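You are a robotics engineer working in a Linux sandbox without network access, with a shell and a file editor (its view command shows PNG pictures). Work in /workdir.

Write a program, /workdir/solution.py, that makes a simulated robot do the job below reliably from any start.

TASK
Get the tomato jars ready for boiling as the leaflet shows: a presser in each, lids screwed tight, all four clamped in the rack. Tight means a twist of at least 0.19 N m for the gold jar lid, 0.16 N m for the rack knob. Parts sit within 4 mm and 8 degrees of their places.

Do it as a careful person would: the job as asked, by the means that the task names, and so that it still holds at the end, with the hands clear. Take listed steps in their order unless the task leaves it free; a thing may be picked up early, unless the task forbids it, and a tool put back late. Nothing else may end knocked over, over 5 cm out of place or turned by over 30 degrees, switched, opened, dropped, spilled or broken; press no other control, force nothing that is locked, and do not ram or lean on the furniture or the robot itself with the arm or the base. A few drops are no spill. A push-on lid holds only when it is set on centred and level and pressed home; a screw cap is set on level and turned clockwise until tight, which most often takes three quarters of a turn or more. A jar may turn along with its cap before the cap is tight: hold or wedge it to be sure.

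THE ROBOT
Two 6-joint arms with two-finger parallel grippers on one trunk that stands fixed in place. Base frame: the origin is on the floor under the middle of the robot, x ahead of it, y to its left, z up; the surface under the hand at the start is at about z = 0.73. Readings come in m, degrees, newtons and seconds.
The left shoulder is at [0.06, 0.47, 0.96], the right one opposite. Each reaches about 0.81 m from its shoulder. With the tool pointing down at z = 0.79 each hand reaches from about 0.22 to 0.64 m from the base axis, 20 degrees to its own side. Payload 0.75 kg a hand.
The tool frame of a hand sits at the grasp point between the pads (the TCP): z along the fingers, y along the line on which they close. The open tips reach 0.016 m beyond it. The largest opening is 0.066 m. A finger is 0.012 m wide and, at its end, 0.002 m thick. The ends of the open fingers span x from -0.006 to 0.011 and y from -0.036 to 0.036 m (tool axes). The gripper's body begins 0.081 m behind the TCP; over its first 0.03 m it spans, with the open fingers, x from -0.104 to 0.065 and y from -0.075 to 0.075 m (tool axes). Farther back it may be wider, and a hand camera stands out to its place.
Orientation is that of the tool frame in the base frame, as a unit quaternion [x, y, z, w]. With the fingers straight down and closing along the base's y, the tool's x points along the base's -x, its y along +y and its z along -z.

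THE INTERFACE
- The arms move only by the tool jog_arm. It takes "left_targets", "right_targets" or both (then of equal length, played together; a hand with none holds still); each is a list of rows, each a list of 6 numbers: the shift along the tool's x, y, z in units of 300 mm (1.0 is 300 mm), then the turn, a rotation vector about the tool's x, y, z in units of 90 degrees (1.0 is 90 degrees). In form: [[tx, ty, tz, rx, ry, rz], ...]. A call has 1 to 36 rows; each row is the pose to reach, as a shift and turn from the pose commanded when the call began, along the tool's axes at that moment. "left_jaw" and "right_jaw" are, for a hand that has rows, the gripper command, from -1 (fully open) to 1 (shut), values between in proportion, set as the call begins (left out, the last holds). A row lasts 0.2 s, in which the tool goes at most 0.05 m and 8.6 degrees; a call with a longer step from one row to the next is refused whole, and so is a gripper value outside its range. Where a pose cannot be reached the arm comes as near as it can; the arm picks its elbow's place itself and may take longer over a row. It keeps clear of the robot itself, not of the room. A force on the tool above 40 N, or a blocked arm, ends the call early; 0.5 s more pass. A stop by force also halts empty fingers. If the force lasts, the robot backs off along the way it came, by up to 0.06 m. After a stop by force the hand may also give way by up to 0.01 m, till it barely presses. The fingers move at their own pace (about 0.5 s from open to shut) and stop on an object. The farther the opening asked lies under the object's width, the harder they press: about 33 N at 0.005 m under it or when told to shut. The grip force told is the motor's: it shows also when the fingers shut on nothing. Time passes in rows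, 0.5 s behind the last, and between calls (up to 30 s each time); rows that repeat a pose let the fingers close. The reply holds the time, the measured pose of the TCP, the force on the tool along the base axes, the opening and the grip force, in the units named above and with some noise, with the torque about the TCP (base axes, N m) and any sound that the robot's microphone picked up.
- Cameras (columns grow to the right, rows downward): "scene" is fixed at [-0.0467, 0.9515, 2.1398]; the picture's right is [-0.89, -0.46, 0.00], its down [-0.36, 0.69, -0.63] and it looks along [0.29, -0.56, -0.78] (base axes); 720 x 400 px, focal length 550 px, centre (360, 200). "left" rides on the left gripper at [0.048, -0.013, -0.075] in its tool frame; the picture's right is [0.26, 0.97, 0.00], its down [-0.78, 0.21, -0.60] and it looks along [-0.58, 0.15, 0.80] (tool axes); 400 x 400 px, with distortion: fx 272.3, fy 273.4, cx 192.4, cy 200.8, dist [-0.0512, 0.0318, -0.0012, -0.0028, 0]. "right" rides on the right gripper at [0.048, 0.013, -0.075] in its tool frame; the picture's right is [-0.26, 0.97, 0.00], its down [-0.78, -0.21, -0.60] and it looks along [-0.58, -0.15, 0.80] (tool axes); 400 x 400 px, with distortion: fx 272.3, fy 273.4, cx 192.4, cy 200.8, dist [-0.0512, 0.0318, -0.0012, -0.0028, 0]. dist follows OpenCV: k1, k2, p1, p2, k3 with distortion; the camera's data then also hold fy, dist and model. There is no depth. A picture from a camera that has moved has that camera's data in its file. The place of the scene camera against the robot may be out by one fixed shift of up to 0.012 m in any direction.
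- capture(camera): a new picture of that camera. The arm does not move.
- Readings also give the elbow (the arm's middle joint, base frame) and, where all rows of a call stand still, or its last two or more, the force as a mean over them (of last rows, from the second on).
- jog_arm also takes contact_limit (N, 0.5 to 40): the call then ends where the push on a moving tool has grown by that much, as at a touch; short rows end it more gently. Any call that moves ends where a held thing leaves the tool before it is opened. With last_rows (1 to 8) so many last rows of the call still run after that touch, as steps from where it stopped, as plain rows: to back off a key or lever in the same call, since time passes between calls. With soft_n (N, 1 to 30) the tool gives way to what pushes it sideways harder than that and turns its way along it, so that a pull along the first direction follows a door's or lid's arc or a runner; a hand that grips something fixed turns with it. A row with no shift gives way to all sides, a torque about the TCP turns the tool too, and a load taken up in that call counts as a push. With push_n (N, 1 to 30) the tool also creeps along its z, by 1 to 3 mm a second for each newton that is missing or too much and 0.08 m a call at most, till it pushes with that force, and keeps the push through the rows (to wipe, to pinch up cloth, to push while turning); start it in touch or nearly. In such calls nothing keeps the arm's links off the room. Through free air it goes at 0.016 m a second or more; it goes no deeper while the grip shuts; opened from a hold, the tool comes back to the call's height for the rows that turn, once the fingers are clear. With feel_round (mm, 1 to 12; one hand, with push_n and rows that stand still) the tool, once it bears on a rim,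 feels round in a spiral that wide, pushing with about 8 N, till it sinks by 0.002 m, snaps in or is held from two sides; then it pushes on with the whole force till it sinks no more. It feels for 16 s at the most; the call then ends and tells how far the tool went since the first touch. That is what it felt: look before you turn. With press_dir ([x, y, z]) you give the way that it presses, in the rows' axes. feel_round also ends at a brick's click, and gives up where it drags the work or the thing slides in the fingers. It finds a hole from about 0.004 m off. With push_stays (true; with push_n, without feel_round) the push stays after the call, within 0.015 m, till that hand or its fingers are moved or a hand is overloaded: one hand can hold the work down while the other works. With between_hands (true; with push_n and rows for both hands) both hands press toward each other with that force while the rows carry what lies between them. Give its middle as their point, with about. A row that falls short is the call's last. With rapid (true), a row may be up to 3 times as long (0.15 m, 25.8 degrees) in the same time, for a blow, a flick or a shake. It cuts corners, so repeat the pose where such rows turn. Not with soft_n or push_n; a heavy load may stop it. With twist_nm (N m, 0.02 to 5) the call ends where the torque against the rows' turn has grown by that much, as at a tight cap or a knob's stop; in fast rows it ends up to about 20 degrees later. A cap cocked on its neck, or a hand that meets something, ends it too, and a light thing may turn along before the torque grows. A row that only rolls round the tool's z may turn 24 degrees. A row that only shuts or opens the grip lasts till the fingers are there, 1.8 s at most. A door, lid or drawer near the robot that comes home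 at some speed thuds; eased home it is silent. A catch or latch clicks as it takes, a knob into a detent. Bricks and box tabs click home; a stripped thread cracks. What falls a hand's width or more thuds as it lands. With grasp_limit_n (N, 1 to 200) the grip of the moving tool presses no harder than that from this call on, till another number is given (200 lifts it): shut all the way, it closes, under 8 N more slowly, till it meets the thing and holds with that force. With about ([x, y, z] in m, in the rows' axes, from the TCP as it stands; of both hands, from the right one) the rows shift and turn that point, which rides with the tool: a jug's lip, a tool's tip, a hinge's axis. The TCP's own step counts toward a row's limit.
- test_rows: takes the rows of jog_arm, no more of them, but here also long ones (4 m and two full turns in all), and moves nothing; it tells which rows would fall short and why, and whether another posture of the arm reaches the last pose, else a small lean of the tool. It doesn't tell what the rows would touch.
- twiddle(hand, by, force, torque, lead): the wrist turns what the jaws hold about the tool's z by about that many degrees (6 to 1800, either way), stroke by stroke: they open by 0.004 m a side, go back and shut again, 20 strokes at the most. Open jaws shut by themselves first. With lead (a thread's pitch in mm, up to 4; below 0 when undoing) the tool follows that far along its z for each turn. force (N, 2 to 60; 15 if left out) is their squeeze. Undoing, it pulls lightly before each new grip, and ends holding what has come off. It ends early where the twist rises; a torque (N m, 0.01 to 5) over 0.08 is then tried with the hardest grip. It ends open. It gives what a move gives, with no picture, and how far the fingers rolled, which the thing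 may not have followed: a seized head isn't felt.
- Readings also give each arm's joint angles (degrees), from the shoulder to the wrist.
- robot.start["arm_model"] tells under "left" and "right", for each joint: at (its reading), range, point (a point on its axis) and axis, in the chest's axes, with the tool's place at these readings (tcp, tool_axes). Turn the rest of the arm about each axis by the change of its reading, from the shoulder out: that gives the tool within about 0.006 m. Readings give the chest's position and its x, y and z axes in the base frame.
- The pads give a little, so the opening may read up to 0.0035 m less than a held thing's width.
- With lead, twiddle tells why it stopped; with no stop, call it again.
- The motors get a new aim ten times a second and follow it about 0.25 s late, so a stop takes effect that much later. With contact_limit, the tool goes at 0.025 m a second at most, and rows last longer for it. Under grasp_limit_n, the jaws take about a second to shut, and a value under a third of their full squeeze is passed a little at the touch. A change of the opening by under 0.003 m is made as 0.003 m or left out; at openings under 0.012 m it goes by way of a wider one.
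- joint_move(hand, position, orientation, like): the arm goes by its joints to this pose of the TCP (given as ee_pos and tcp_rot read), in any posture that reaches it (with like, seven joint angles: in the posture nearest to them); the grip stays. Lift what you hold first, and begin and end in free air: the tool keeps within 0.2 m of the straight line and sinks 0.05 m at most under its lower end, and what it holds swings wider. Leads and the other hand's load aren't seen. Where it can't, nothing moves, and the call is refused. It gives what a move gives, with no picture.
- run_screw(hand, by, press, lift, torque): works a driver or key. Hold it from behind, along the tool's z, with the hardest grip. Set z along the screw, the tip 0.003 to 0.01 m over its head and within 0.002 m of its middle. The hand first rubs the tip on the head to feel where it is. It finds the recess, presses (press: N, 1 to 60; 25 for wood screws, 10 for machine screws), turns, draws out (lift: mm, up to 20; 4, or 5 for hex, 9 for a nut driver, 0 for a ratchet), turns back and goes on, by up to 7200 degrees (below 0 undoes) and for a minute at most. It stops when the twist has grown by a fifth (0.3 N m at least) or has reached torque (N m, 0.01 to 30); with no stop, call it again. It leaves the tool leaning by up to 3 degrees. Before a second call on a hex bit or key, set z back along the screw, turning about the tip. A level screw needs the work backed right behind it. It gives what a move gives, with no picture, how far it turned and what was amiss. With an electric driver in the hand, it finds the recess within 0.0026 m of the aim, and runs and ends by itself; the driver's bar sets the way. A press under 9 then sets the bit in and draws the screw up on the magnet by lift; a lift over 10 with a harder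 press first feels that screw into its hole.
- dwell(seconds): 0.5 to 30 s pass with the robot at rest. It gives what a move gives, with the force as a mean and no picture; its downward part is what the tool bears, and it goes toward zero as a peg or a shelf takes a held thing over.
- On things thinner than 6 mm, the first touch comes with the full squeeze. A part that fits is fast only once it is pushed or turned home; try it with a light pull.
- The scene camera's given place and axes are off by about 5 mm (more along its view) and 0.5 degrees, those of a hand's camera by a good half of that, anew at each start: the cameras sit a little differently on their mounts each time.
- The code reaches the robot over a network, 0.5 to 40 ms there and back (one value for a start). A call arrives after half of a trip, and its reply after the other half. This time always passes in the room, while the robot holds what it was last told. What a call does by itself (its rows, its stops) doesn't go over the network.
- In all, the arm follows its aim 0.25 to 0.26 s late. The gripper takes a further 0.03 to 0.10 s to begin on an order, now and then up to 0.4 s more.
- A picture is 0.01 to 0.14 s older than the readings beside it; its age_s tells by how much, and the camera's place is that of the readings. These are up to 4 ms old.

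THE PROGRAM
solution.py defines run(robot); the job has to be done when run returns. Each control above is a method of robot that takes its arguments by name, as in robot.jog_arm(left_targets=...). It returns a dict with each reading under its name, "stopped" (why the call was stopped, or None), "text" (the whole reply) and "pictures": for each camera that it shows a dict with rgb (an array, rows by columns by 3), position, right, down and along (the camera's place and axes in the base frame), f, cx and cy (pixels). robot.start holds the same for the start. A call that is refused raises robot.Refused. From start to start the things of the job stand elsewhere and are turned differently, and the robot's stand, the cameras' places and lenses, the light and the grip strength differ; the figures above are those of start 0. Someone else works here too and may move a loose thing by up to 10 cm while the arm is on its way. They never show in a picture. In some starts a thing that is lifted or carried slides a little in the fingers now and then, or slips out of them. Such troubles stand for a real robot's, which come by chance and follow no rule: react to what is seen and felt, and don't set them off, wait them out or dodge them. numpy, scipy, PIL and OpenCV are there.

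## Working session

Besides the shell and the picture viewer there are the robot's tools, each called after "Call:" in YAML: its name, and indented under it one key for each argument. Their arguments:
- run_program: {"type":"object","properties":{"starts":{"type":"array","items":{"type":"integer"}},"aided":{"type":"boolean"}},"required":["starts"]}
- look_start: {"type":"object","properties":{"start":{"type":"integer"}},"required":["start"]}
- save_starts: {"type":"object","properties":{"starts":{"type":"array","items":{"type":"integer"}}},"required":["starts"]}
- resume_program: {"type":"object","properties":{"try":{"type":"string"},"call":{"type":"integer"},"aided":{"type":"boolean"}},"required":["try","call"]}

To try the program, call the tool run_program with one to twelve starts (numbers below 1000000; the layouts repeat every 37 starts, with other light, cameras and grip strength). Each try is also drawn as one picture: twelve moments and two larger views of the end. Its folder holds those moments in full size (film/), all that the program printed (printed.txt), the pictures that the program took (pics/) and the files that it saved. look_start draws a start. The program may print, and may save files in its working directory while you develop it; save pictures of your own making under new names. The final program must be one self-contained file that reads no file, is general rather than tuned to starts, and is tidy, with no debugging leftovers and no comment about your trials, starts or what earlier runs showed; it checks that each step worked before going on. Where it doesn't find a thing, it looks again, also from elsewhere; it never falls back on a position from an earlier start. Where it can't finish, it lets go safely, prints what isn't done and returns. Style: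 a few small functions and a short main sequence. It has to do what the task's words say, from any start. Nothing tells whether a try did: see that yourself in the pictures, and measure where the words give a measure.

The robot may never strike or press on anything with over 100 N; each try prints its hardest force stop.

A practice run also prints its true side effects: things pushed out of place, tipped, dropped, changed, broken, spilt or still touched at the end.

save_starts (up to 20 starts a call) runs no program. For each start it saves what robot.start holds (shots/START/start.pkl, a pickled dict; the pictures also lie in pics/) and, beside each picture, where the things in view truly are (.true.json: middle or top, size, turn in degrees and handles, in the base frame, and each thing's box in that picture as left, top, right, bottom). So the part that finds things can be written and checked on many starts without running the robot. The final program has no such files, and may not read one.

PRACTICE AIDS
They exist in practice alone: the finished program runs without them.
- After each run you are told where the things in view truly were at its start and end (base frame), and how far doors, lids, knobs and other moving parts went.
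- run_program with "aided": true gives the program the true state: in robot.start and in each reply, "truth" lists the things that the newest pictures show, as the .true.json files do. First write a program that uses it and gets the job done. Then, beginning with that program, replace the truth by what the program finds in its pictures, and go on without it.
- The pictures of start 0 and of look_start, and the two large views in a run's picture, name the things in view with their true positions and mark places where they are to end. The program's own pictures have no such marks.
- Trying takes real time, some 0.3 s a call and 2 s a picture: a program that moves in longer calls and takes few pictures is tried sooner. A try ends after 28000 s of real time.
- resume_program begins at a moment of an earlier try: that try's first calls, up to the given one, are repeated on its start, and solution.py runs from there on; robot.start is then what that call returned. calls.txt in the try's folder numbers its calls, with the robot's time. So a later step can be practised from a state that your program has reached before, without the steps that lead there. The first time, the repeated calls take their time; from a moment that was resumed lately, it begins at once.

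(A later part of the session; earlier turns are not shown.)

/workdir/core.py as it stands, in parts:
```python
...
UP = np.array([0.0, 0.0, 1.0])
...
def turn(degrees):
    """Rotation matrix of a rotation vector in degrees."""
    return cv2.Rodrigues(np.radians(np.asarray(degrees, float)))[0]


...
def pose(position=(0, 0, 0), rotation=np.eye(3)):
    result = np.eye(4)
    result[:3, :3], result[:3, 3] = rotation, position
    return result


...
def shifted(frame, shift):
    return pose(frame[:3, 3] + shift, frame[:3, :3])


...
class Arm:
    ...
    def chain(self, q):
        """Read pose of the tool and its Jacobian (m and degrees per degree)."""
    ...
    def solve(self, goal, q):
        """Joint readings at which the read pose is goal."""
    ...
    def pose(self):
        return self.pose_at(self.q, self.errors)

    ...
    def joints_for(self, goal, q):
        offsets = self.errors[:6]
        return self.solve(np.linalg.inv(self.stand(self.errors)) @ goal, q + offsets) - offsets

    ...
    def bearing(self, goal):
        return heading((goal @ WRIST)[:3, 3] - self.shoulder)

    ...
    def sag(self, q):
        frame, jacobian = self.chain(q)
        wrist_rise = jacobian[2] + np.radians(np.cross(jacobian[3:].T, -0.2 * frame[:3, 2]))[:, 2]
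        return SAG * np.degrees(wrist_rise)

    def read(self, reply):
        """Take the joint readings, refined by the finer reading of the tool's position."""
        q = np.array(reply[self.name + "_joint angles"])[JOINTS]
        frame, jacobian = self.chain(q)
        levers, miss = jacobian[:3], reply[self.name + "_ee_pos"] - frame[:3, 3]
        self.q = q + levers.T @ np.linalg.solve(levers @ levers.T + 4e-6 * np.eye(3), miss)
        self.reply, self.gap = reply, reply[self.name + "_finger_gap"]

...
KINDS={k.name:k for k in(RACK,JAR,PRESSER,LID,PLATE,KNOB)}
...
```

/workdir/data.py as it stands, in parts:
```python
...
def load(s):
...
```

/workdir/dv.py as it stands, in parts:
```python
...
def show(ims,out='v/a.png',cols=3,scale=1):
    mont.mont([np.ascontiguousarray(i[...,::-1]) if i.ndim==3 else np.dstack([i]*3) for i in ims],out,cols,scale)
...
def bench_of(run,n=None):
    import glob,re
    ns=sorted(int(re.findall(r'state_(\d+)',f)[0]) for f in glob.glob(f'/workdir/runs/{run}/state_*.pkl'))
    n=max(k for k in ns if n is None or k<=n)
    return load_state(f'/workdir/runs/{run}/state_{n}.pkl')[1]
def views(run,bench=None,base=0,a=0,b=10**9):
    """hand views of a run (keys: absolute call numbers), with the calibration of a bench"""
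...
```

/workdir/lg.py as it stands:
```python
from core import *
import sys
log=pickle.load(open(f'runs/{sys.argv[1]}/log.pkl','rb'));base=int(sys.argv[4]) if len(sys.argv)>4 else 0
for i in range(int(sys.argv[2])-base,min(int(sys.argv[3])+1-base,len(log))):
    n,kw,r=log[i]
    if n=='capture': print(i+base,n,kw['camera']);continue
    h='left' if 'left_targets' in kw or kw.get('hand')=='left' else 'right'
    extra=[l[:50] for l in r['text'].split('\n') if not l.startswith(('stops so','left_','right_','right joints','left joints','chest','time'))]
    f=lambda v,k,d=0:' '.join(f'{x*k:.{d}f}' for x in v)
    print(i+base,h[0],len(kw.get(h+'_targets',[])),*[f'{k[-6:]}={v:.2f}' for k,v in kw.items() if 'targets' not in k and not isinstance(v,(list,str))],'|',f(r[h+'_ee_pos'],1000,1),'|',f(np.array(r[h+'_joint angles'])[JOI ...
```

```bash
cd /workdir && awk '$1>=395 && $1<=632' runs/051_start83/log.txt | cut -c1-170; python lg.py 051_start83 437 462; python lg.py 051_start83 0 1500 | grep -i "stopped"
```

```text
396   fit lid [ 390.29 -238.53  738.49] 0.2 0.93 0.98
403   gripped 54.9 [ 2.94 -0.02 12.39]
406   held [ 1.21  0.06 -0.7  -0.12  0.75 -0.  ] 0.9
407   watch [-0.07 -0.06  0.34] 0.88
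415   over [-1.23 -1.41  8.21]
417   held [-1.34 -0.04  0.3  -0.    0.48  0.  ] 0.95
417   seated [0.57 0.67 0.7 ] 0.4
417   down [0.57 0.67 0.7 ] [2.6, 6.2, 7.5]
423 rack [297.72  46.15] 0.88
423   fit lid [257.82  -6.26 813.63] 1.1 0.91 0.88
423 done lid 2 50s
423 == pack ['lid', 2]
427   fit lid [ 483.53 -109.36  738.6 ] 1.2 0.91 0.99
427   plan [26.88 24.  ]
433   fit lid [ 483.74 -109.56  738.58] 0.6 0.85 0.75
436   gripped 54.6 [ 3.15  0.02 10.34]
440   held [-0.03 -0.08 -0.79 -0.08  0.44 -0.  ] 0.87
441   watch [-0.21 -0.24  0.5 ] 0.83
444   over [ 0.15  0.75 10.65]
446   held [ 1.06 -0.01 -1.03  0.02  6.47  0.  ] 0.83
446   seated [0.89 1.64 3.28] 5.7
446 TROUBLE a lid does not go into its seat
488 rack [297.34  46.16] 0.83
488 survey [('c', 592, -92), ('l', 594, -242), ('k', 471, -240), ('l', 278, -236)]
488 == pack ['lid', 2]
492 rack [297.73  45.97] 0.83
496   fit lid [ 279.   -236.76  806.26] 0.2 0.96 0.97
496   plan [26.33 24.  ]
507   fit lid [ 278.98 -236.55  806.53] 0.2 0.92 0.85
510   gripped 55.3 [ 3.14 -0.   10.69]
515   held [-2.51  0.44  1.67  0.53 -6.33 -0.  ] 0.5
516   watch [ 0.03 -0.04  0.14] 0.77
522   over [ 0.03 -1.    8.17]
523   caught [338.4   98.58 820.36]
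525   held [ -4.88   0.67 -12.23   0.86   3.07   0.  ] 0.61
525   seated [ 0.96  3.17 19.98] 8.4
525 TROUBLE a lid does not go into its seat
563 rack [297.33  46.1 ] 0.83
563 survey [('c', 592, -92), ('l', 594, -242), ('k', 471, -240), ('l', 362, 117)]
563 == pack ['lid', 2]
568 rack [297.41  45.49] 0.94
572   fit lid [363.59 118.34 813.41] 35.2 0.9 0.95
572   plan [28.51  0.  ]
575   fit lid [363.53 117.87 812.94] 35.2 0.91 0.78
580   gripped 55.3 [ 1.65  0.02 11.08]
584   held [ 0.72  0.05 -0.76 -0.5   3.89  0.  ] 0.92
586   held [ 0.01 -0.04 -0.03 -0.17 -0.03 -0.  ] 0.91
587   watch [-0.05 -0.18  0.46] 0.79
591   over [ 0.92  0.23 11.99]
593   held [ 0.14  0.02 -0.13  0.13  0.83  0.  ] 0.9
593   seated [ 1.15 -1.07  0.08] 0.1
593   down [ 1.15 -1.07  0.08] [1.8, -0.5, 5.5]
599 rack [297.27  45.51] 0.95
599   fit lid [336.26  96.09 812.56] 0.5 0.9 0.95
599 done lid 3 338s
599 == pack ['lid', 3]
604 rack [297.87  46.11] 0.82
608   fit lid [ 594.86 -241.62  738.28] 0.8 0.89 0.99
608   plan [27.68 12.  ]
612   fit lid [ 594.88 -241.92  738.3 ] 0.3 0.9 0.96
616   gripped 54.6 [2.04 0.03 9.77]
622   held [ 0.31 -0.01 -0.87 -0.1   0.42  0.  ] 0.95
623   watch [-0.26  0.17  0.3 ] 0.89
624   over [0.27 0.29 9.97]
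626   held [ 0.28 -0.03 -0.14  0.21  0.12 -0.  ] 0.93
626   seated [0.53 1.07 0.6 ] 0.0
626   down [0.53 1.07 0.6 ] [-1.8, -1.0, 5.4]
632 rack [297.77  46.05] 0.84
632   fit lid [246.29  86.38 814.01] 0.6 0.89 0.99
632 done lid 4 60s
632 == tighten_lid [0]
437 r 11 | 481.8 -119.6 853.1 | 40 32 87 -1 38 6 | 54.6 | 1 -1 -7 | 0.07
438 r 21 | 341.4 88.4 854.5 | 63 47 58 -0 52 4 | 54.6 | -8 -16 0 | -0.04
439 r 3 | 341.0 89.4 850.7 | 63 48 58 -0 52 4 | 54.6 | -2 -1 4 | -0.07
440 capture right
441 capture left
442 r 6 | 340.8 89.9 839.8 | 63 48 60 0 49 3 | 54.6 | 0 2 3 | -0.07
443 r 4 | 340.2 87.6 838.7 | 63 48 60 0 50 3 | 54.6 | -4 -7 0 | -0.07
444 r 4 | 341.6 89.4 839.6 | 63 48 60 0 49 3 | 54.6 | -0 1 1 | 0.01
445 r 9 | 342.8 91.4 831.7 | 63 49 60 0 47 3 | 54.6 | 2 1 6 | 0.12
446 capture right
447 l 3 ft_jaw=-1.00 | 306.1 258.9 1003.0 | 26 -14 121 28 63 -74 | 65.5 | 7 -5 2 | 0.11
448 r 7 | 339.9 84.4 858.6 | 63 47 58 0 54 3 | 54.9 | -2 0 -8 | -0.03
449 r 8 | 343.8 90.6 886.7 | 63 45 56 0 56 3 | 54.9 | 1 1 -9 | 0.05
450 r 34 | 301.2 -272.2 889.7 | 21 7 123 34 65 -122 | 54.9 | 9 5 -6 | -0.25
451 r 4 | 296.4 -277.0 886.5 | 21 7 123 32 66 -120 | 54.9 | -7 -3 -2 | -0.04
452 r 12 | 295.8 -267.1 807.5 | 21 20 126 41 54 -133 | 39.9 | 2 0 -4 | -0.03 stopped in row 10 (right hand): the force on the t
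453 r 3 ht_jaw=-0.45 | 295.1 -268.3 807.7 | 21 20 126 40 54 -133 | 47.9 | 3 1 -5 | 0.0
454 r 10 | 298.1 -268.9 898.3 | 21 6 122 34 67 -121 | 47.9 | -1 -0 -5 | -0.01
455 r 12 ht_jaw=-1.00 | 296.4 -274.2 994.0 | 25 -15 122 25 65 -69 | 66.1 | 0 -1 -6 | 0.04
456 l 15 ft_jaw=-1.00 | 211.8 75.5 1002.0 | 67 19 76 4 94 -1 | 65.5 | -4 12 -4 | -0.13
457 capture left
458 l 11 ft_jaw=-1.00 | 376.3 47.4 998.7 | 52 42 37 3 104 -0 | 65.5 | -14 16 -6 | -0.09
459 capture left
460 l 11 ft_jaw=-1.00 | 446.4 170.1 1000.5 | 36 35 50 3 104 -0 | 65.5 | 16 -13 4 | -0.03
461 capture left
462 l 9 ft_jaw=-1.00 | 564.5 205.4 971.4 | 26 38 51 4 80 -0 | 65.5 | -9 4 1 | -0.06
138 l 10 push_n=8.00 _round=4.00 | 350.8 -4.1 809.3 | 57 50 58 3 70 1 | 55.3 | -5 8 -1 | -0.01 the left tool went since the first touch: [-0.0001 stopped in row 10 (left hand): it sank and bears a
452 r 12 | 295.8 -267.1 807.5 | 21 20 126 41 54 -133 | 39.9 | 2 0 -4 | -0.03 stopped in row 10 (right hand): the force on the t
785 r 10 push_n=8.00 _round=4.00 | 344.4 -1.0 817.8 | 55 35 90 19 33 -42 | 53.2 | -1 -2 -0 | 0.01 the right tool went since the first touch: [-0.000 stopped in row 10 (right hand): it sank and bears 
1096 l 7 | 245.3 79.6 840.5 | 63 24 100 4 54 26 | 43.7 | -1 2 1 | 0.02 stopped in row 5 (left hand): the force on the too
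```

```bash
cd /workdir && cat > t93.py <<'E'
from dv import *
run='051_start83';b=bench_of(run,423);vs=views(run,b,0,438,530)
for k,v in vs.items():
    if k in(440,446) or k>470: print(k,v.arm.name[0],[(np.int32(np.array(t['centre'])*1e3).tolist(),t.get('tilt',0)) for t in v.truth if t['name']=='gold jar lid' and t['centre'][0]<.45])
ks=[440,446,494,496,507,515,516,525]
show([vs[k].rgb for k in ks if k in vs],cols=4)
log=pickle.load(open(f'runs/{run}/log.pkl','rb'));print(log[452][2]['text'][:300]);print(np.round(log[452][1]['right_targets'],3),{k:v for k,v in log[452][1].items() if 'targ' not in k})
E
python t93.py
```

```text
440 r [([258, -9, 819], 0), ([351, 4, 819], 0), ([340, 94, 840], 1)]
446 r [([258, -9, 819], 0), ([351, 4, 819], 0), ([341, 96, 821], 6)]
471 l [([258, -9, 819], 0), ([374, -39, 809], 53), ([277, -240, 812], 0)]
474 r [([258, -9, 819], 0), ([374, -39, 809], 53), ([277, -240, 812], 0)]
476 r [([258, -9, 819], 0), ([374, -39, 809], 53), ([277, -240, 812], 0)]
478 r [([258, -9, 819], 0), ([374, -39, 809], 53), ([277, -240, 812], 0)]
480 r [([258, -9, 819], 0), ([374, -39, 809], 53), ([277, -240, 812], 0)]
482 r [([258, -9, 819], 0), ([374, -39, 809], 53), ([277, -240, 812], 0)]
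484 r [([258, -9, 819], 0), ([374, -39, 809], 53), ([277, -240, 812], 0)]
486 r [([258, -9, 819], 0), ([374, -39, 809], 53), ([277, -240, 812], 0)]
488 r [([258, -9, 819], 0), ([374, -39, 809], 53), ([277, -240, 812], 0)]
490 r [([258, -9, 819], 0), ([374, -39, 809], 53), ([277, -240, 812], 0)]
492 r [([258, -9, 819], 0), ([374, -39, 809], 53), ([277, -240, 812], 0)]
494 r [([258, -9, 819], 0), ([374, -39, 809], 53), ([277, -240, 812], 0)]
496 r [([258, -9, 819], 0), ([374, -39, 809], 53), ([277, -240, 812], 0)]
507 r [([258, -9, 819], 0), ([374, -39, 809], 53), ([277, -240, 812], 0)]
515 r [([257, -8, 819], 0), ([381, -31, 811], 49), ([340, 96, 840], 22)]
516 l [([257, -8, 819], 0), ([381, -31, 811], 49), ([340, 96, 840], 22)]
525 r [([257, -8, 819], 0), ([380, -31, 811], 49), ([341, 98, 839], 12)]
time: 892.9
left_ee_pos: [0.3059, 0.259, 1.0031]
left_tcp_rot: [0.679, 0.692, -0.171, 0.174]
left_ft_force: [1.1, -1.0, 0.0]
left_torque: [0.02, -0.1, 0.08]
left_finger_gap: 0.0655
left_grip_force: 0.1
left_joint angles: [25.5, -14.4, 0.0, 121.1, 28.4, 62.9, -74.3]
left_elbow: [0.0449, 0.477, 1.2651
[[ 0.01  0.01  0.02 -0.   -0.   -0.  ]
 [ 0.02  0.01  0.04 -0.   -0.   -0.  ]
 [ 0.04  0.01  0.07 -0.   -0.   -0.  ]
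 [ 0.07  0.    0.12 -0.   -0.   -0.  ]
 [ 0.09 -0.    0.16 -0.   -0.01 -0.  ]
 [ 0.12 -0.01  0.21 -0.   -0.01 -0.  ]
 [ 0.15 -0.01  0.26  0.   -0.01 -0.  ]
 [ 0.17 -0.01  0.3   0.   -0.01 -0.  ]
 [ 0.19 -0.03  0.33  0.01 -0.01 -0.01]
 [ 0.2  -0.04  0.35  0.01 -0.01 -0.01]
 [ 0.21 -0.04  0.36  0.01 -0.01 -0.01]
 [ 0.21 -0.04  0.36  0.01 -0.01 -0.01]] {}
```

View /workdir/v/a.png

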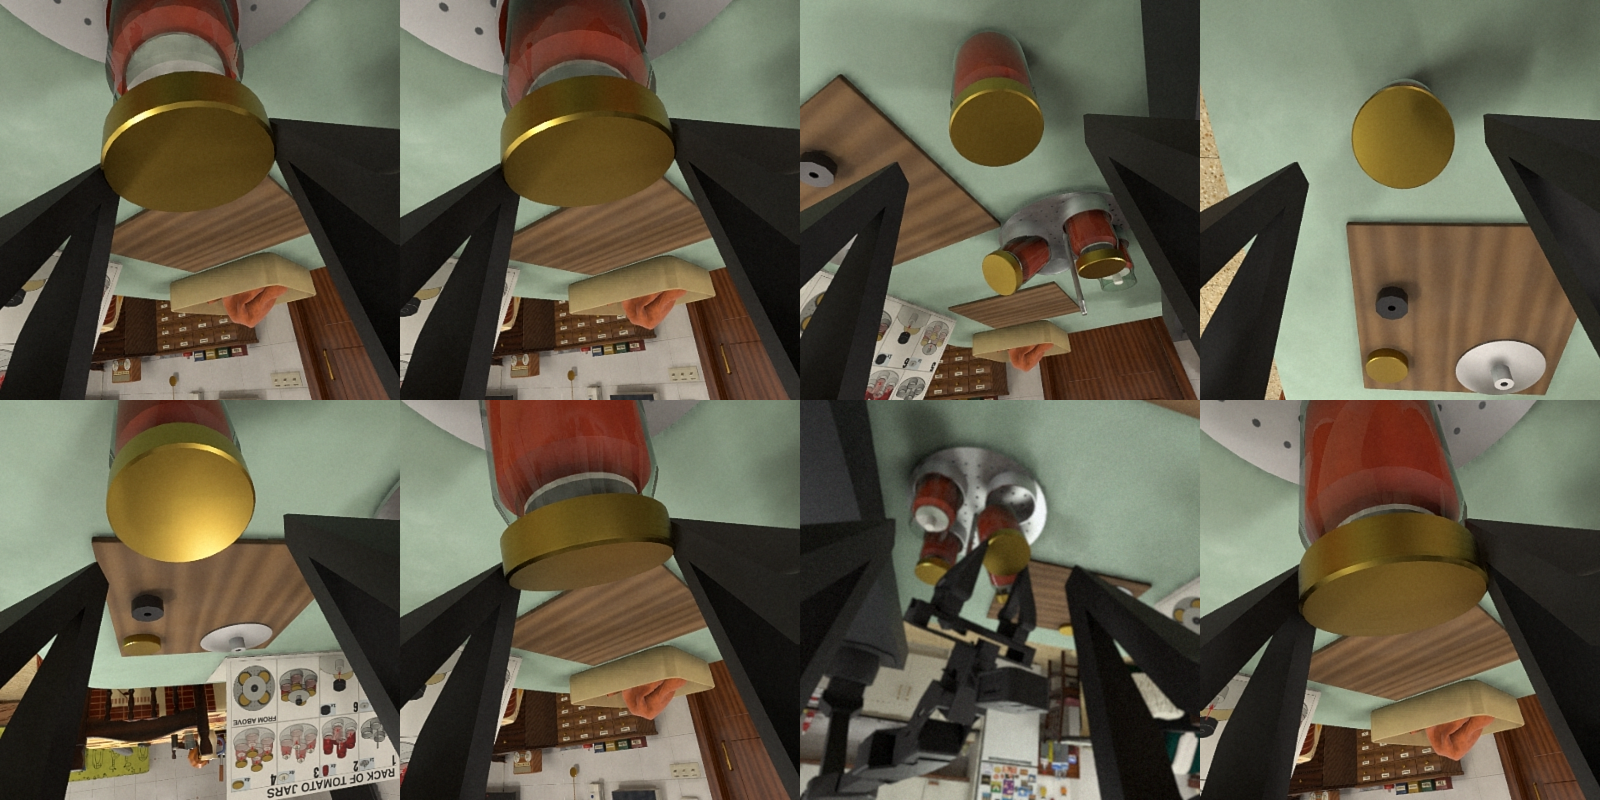

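```bash
cd /workdir && cat > t94.py <<'E'
from dv import *
import re,glob
from multiprocessing import Pool
F=lambda l:[float(v) for v in re.findall(r'-?\d+\.\d*(?:e[-+]\d+)?',l)]
def one(run):
    L=[l for l in open(f'runs/{run}/log.txt') if l.split()[0].isdigit()];log=pickle.load(open(f'runs/{run}/log.pkl','rb'));b=bench_of(run);out=[];kind=None
    for i,l in enumerate(L):
        n=int(l.split()[0])
        if '==' in l: m=re.search(r"pack \['([\w ]+)'",l);kind=m and m[1]
        if '  over ' in l and kind:
            name='left' if 'left_targets' in log[n][1] else 'right';arm=b.arms[name=='right']
            ks=[k for k in range(n+2) if name+'_targets' in log[k][1]][-6:];Q=[];C=[]
            for k in ks:
                arm.read(log[k][2]);Q.append(arm.q)
            for k,q in zip(ks[1:],Q):
                r=np.array(log[k][1][name+'_targets'][-1]);C.append(arm.solve(arm.chain(q+arm.sag(q))[0]@pose(r[:3]*.3,turn(r[3:]*90)),q)-q-arm.sag(q))
            arm.q=Q[-2];K=KINDS[kind];dz=(K.entry-K.seat-.009)-F(l)[2]/1e3
            goal=arm.joints_for(shifted(arm.pose,UP*dz),arm.q);p0=arm.pose;R=turn(UP*-arm.bearing(p0))
            arm.q=Q[-1];d=R@(arm.pose[:3,3]-p0[:3,3]-UP*dz)*1e3
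            out.append(dict(run=run,n=n,kind=kind,arm=name,d=d,plan=goal-Q[-2],dq=np.diff(Q,axis=0),C=np.array(C),J=R@arm.chain(arm.q)[1][:3]*1e3,over=R@F(l)[:3],caught='caught' in L[i+1],f=R@log[n+1][2][name+'_ft_force'],f0=R@log[n][2][name+'_ft_force'],q=Q[-2]))
    return out
with Pool(2) as Pl: R=sum(Pl.map(one,[f.split('/')[1] for f in sorted(glob.glob('runs/04[4689]_*/log.pkl')+glob.glob('runs/051_*/log.pkl'))]),[])
pickle.dump(R,open('v/r94.pkl','wb'))
for k in('jar','presser','lid','clamp plate','knob'):
    A=np.array([[*r['d'],r['caught']] for r in R if r['kind']==k]);B=A[A[:,3]==0];print(k,len(A),A[:,3].sum(),B.mean(0),B.std(0))
P=[r for r in R if r['kind']=='presser' and not r['caught']]
E=np.array([r['dq'][-1]-r['plan'] for r in P]);J=np.array([r['J'][0] for r in P]);print('joint err',E.mean(0),E.std(0),'J',J.mean(0),'contrib',(E*J).std(0),'plan',np.mean([r['plan'] for r in P],0))
for r in sorted(P,key=lambda r:r['d'][0])[::6]: print(r['run'][2:],r['n'],r['d'],'plan',r['plan'][[1,2,4]],'err',(r['dq'][-1]-r['plan'])[[1,2,4]],'cmd',r['C'][-1][[1,2,4]],'prev',r['dq'][-2][[1,2,4]],r['C'][-2][[1,2,4]])
E
python t94.py
```

```text
jar 161 7.0 [ 0.54 -0.07  0.83  0.  ] [1.02 0.61 1.67 0.  ]
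presser 165 10.0 [ 0.17 -0.08  0.53  0.  ] [1.16 0.5  1.5  0.  ]
lid 159 10.0 [ 0.77 -0.03  4.07  0.  ] [0.84 0.43 0.74 0.  ]
clamp plate 36 11.0 [ 0.25 -0.07  0.6   0.  ] [0.87 0.43 0.79 0.  ]
knob 37 3.0 [ 0.92 -0.58  1.62  0.  ] [0.67 0.44 1.56 0.  ]
joint err [-0.   -0.03 -0.04  0.04  0.03 -0.03] [0.02 0.21 0.34 0.17 0.3  0.14] J [-0.07 -2.22 -5.37  0.04 -3.44  0.  ] contrib [0.   0.47 1.77 0.02 1.03 0.  ] plan [ 0.    1.04  0.74  0.01 -1.78 -0.03]
9_start95 254 [-3.53 -0.28  2.84] plan [ 0.85  0.73 -1.58] err [-0.78  0.88  0.27] cmd [ 1.48  1.98 -1.77] prev [-0.32  1.   -0.79] [ 0.41 -0.21  0.43]
9_start95 284 [-1.8   0.05  0.85] plan [ 0.81  0.63 -1.44] err [-0.34  0.46  0.04] cmd [ 1.21  1.24 -1.6 ] prev [-0.   0.4 -0.2] [-0.02  0.03  0.24]
8_start82 295 [-1.64 -1.72  1.42] plan [ 0.82  0.61 -1.43] err [-0.55  0.79 -0.35] cmd [ 1.74  1.1  -1.59] prev [-0.04  0.27 -0.11] [ 0.41 -0.22  0.4 ]
9_start83 332 [-1.35 -0.04  0.35] plan [ 1.29  0.61 -1.9 ] err [-0.32  0.48 -0.29] cmd [ 1.7   0.89 -1.9 ] prev [-0.    0.05 -1.03] [ 0.01  0.43 -0.96]
8_start39 409 [-1.16 -0.66  2.48] plan [ 0.81  0.62 -1.44] err [-0.42  0.29  0.16] cmd [ 1.78  1.2  -1.6 ] prev [ 0.01  0.36 -0.24] [ 0.41 -0.21  0.36]
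1_start120 258 [-0.85 -0.23 -0.39] plan [ 0.98  1.   -1.98] err [-0.01  0.11  0.1 ] cmd [ 1.43  1.37 -2.13] prev [ 0.04 -0.11  0.22] [-0.41  0.2   0.24]
4_start59 270 [-0.66 -1.46 -0.49] plan [ 0.81  1.04 -1.85] err [-0.08  0.25 -0.06] cmd [ 0.81  1.05 -1.85] prev [ 0.79  0.67 -1.53] [ 0.9   0.51 -1.22]
6_start49 671 [-0.44  0.    0.8 ] plan [ 1.05  0.76 -1.81] err [-0.08 -0.    0.19] cmd [ 1.44  1.06 -1.96] prev [-0.02  0.1  -0.09] [ 0.02 -0.    0.09]
4_start57 266 [-0.28  0.14 -2.93] plan [ 1.01  0.87 -1.88] err [ 0.38 -0.17  0.08] cmd [ 1.01  0.87 -1.88] prev [ 0.29  1.4  -1.9 ] [ 0.36  1.45 -2.02]
6_start54 458 [-0.19  0.08 -0.86] plan [ 1.19  0.79 -1.98] err [-0.09  0.36 -0.46] cmd [ 1.61  1.   -2.13] prev [0.01 0.01 0.6 ] [-0.41 -0.21  0.56]
1_start133 302 [-0.15  0.04 -0.49] plan [ 1.09  0.76 -1.86] err [ 0.16 -0.2   0.25] cmd [ 1.49  0.97 -2.01] prev [-0.02  0.    0.51] [-0.41 -0.21  0.55]
9_start89 322 [0.03 0.07 3.59] plan [ 0.82  0.79 -1.61] err [-0.43  0.11  0.11] cmd [ 1.73  1.54 -1.63] prev [-0.09 -0.15 -0.46] [ 0.35 -0.42 -0.23]
4_start51 414 [0.26 0.56 0.79] plan [ 1.2   0.55 -1.75] err [-0.03 -0.12  0.17] cmd [ 1.61  1.04 -1.75] prev [ 0.01 -0.02 -0.42] [ 0.01  0.01 -0.39]
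1_start120 563 [ 0.28  1.09 -1.69] plan [ 0.95  0.81 -1.76] err [ 0.07  0.21 -0.44] cmd [ 1.4   1.03 -2.1 ] prev [ 0.01  0.05 -0.35] [-0.41 -0.21  0.01]
9_start77 336 [ 0.41 -0.34  0.51] plan [ 1.76  0.55 -2.31] err [-0.02 -0.07  0.05] cmd [ 2.16  1.05 -2.47] prev [-0.02 -0.01  0.5 ] [0.   0.01 0.41]
9_start89 378 [ 0.56  0.46 -0.11] plan [ 1.4   0.64 -2.04] err [ 0.12 -0.19  0.1 ] cmd [ 1.4   0.65 -2.03] prev [ 0.69  1.3  -2.07] [ 0.78  2.01 -2.32]
9_start83 294 [0.67 0.32 0.28] plan [ 1.34  0.71 -2.04] err [ 0.17 -0.38  0.36] cmd [ 1.76  1.19 -2.11] prev [ 0.02 -0.02 -0.02] [-0.41  0.21  0.05]
9_start99 434 [ 0.75 -0.5  -0.85] plan [ 1.09  0.71 -1.8 ] err [ 0.24 -0.26  0.05] cmd [ 1.6   0.94 -1.95] prev [0.1  0.03 0.62] [-0.41 -0.21  0.71]
1_start117 371 [ 0.89 -0.49  1.28] plan [ 1.12  0.67 -1.79] err [ 0.01 -0.3   0.23] cmd [ 1.53  0.88 -1.87] prev [0. 0. 0.] [ 0.    0.03 -0.08]
6_start54 605 [1.02 0.21 1.1 ] plan [ 1.22  0.65 -1.87] err [ 0.01 -0.27  0.18] cmd [ 1.22  0.65 -1.86] prev [ 0.22  0.53 -1.43] [ 0.17  1.23 -1.44]
4_start42 349 [ 1.12 -1.09  3.07] plan [ 0.82  0.64 -1.46] err [-0.17 -0.26  0.17] cmd [ 1.79  0.86 -1.61] prev [0.01 0.03 0.32] [-0.   -0.01  0.42]
6_start39 537 [1.23 0.03 0.82] plan [ 0.87  0.65 -1.52] err [ 0.15 -0.44  0.22] cmd [ 1.27  0.87 -1.52] prev [0. 0. 0.] [ 0.01 -0.01 -0.02]
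4_start51 384 [1.34 0.23 0.55] plan [ 1.23  0.71 -1.94] err [-0.   -0.12 -0.18] cmd [ 1.64  1.21 -2.1 ] prev [-0.    0.01  0.31] [ 0.   -0.02  0.11]
4_start51 360 [ 1.61 -0.05 -1.53] plan [ 1.04  0.81 -1.85] err [ 0.38 -0.39 -0.14] cmd [ 1.45  0.82 -1.99] prev [-0.   -0.18  0.87] [-0.42 -0.19  0.47]
9_start98 344 [ 1.76 -0.08  2.62] plan [ 1.09  0.81 -1.9 ] err [-0.33  0.07 -0.41] cmd [ 2.    0.99 -1.89] prev [-0.04 -0.32 -0.3 ] [ 0.41  0.21 -0.83]
4_start59 407 [ 2.12 -0.75  0.82] plan [ 1.22  0.58 -1.8 ] err [ 0.27 -0.67  0.39] cmd [ 1.23  1.3  -1.97] prev [ 2.21 -1.63  1.58] [ 2.34 -1.99  2.09]
```

```bash
cd /workdir && python - <<'E'
import pickle,numpy as np
np.set_printoptions(precision=1,suppress=True,linewidth=200)
R=pickle.load(open('v/r94.pkl','rb'))
for k in('jar','presser','lid','clamp plate','knob'):
    print(k,'over mean',np.mean([r['over'] for r in R if r['kind']==k],0),' caught (over, end):',*[np.r_[r['over'][:2],(r['over']+r['d'])[:2]] for r in R if r['kind']==k and r['caught']])
log=pickle.load(open('runs/051_start83/log.pkl','rb'))
for n in(440,446): print([(t['name'],t['centre'],t.get('tilt')) for t in log[n][2]['truth'] if abs(t['centre'][0]-.34)<.02 and abs(t['centre'][1]-.095)<.02])
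E
```

```text
jar over mean [-0.1 -0.1 28.4]  caught (over, end): [0.6 0.2 0.7 0.3] [-0.5  0.1  4.  -0.5] [-0.  -0.8  0.6 -0.9] [ 1.3 -0.8  1.8 -1.5] [ 0.7  0.4  3.4 -0.7] [-0.  -0.2  2.   0.7] [-0.7  0.2 -0.5  0.2]
presser over mean [-0.  -0.1 25. ]  caught (over, end): [-0.8 -0.   4.  -0.2] [0.5 0.5 4.3 0.7] [ 0.6 -0.3  2.5 -1.1] [ 0.4  0.5  4.2 -0.7] [ 0.3 -0.5  3.8 -0.5] [-0.3 -0.4  5.4  0.3] [0.  0.2 5.5 0.1] [ 0.4 -0.4  5.  -1.7] [ 0.4 -0.8  3.6 -0.8] [-0.4 -0.1  3.1 -0.6]
lid over mean [-0.   0.1  9.9]  caught (over, end): [0.4 0.6 2.6 0.4] [-0.2 -0.2  2.8 -1.2] [ 0.1 -0.3  2.9 -0.4] [ 0.1 -0.6  2.1 -1.6] [ 0.5 -0.3  2.5  0.3] [-0.1 -0.2  3.2 -0.6] [-0.  -0.4  1.5 -0.9] [0.5 0.5 2.5 0.4] [-0.9 -0.2  3.   0.1] [-0.9 -0.5  1.5 -0.3]
clamp plate over mean [-0.   0.1 40.4]  caught (over, end): [ 0.9 -0.1  2.2  0.1] [ 0.2  0.3  1.8 -0.2] [-1.1  0.4  3.  -0.2] [0.2 1.3 4.6 2.4] [0.6 0.2 0.9 0.2] [-0.4  0.5  1.7  0.5] [-0.5 -0.5  2.4 -0.8] [ 0.4 -0.1  2.9  0.9] [-0.6 -1.1  1.8 -1. ] [0.6 0.3 2.7 0.7] [-0.5 -0.3  1.5 -0.7]
knob over mean [ 0.   0.1 11.5]  caught (over, end): [-0.5  0.3  3.5 -0.1] [-0.2  0.2  2.3 -0.4] [0.8 0.6 3.7 0.6]
[('small tomato jar', [0.34, 0.093, 0.778], 0), ('jar presser', [0.34, 0.092, 0.807], 0), ('gold jar lid', [0.34, 0.094, 0.84], 1)]
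[('small tomato jar', [0.341, 0.095, 0.778], 0), ('jar presser', [0.34, 0.094, 0.808], 0), ('gold jar lid', [0.341, 0.096, 0.821], 6)]
```

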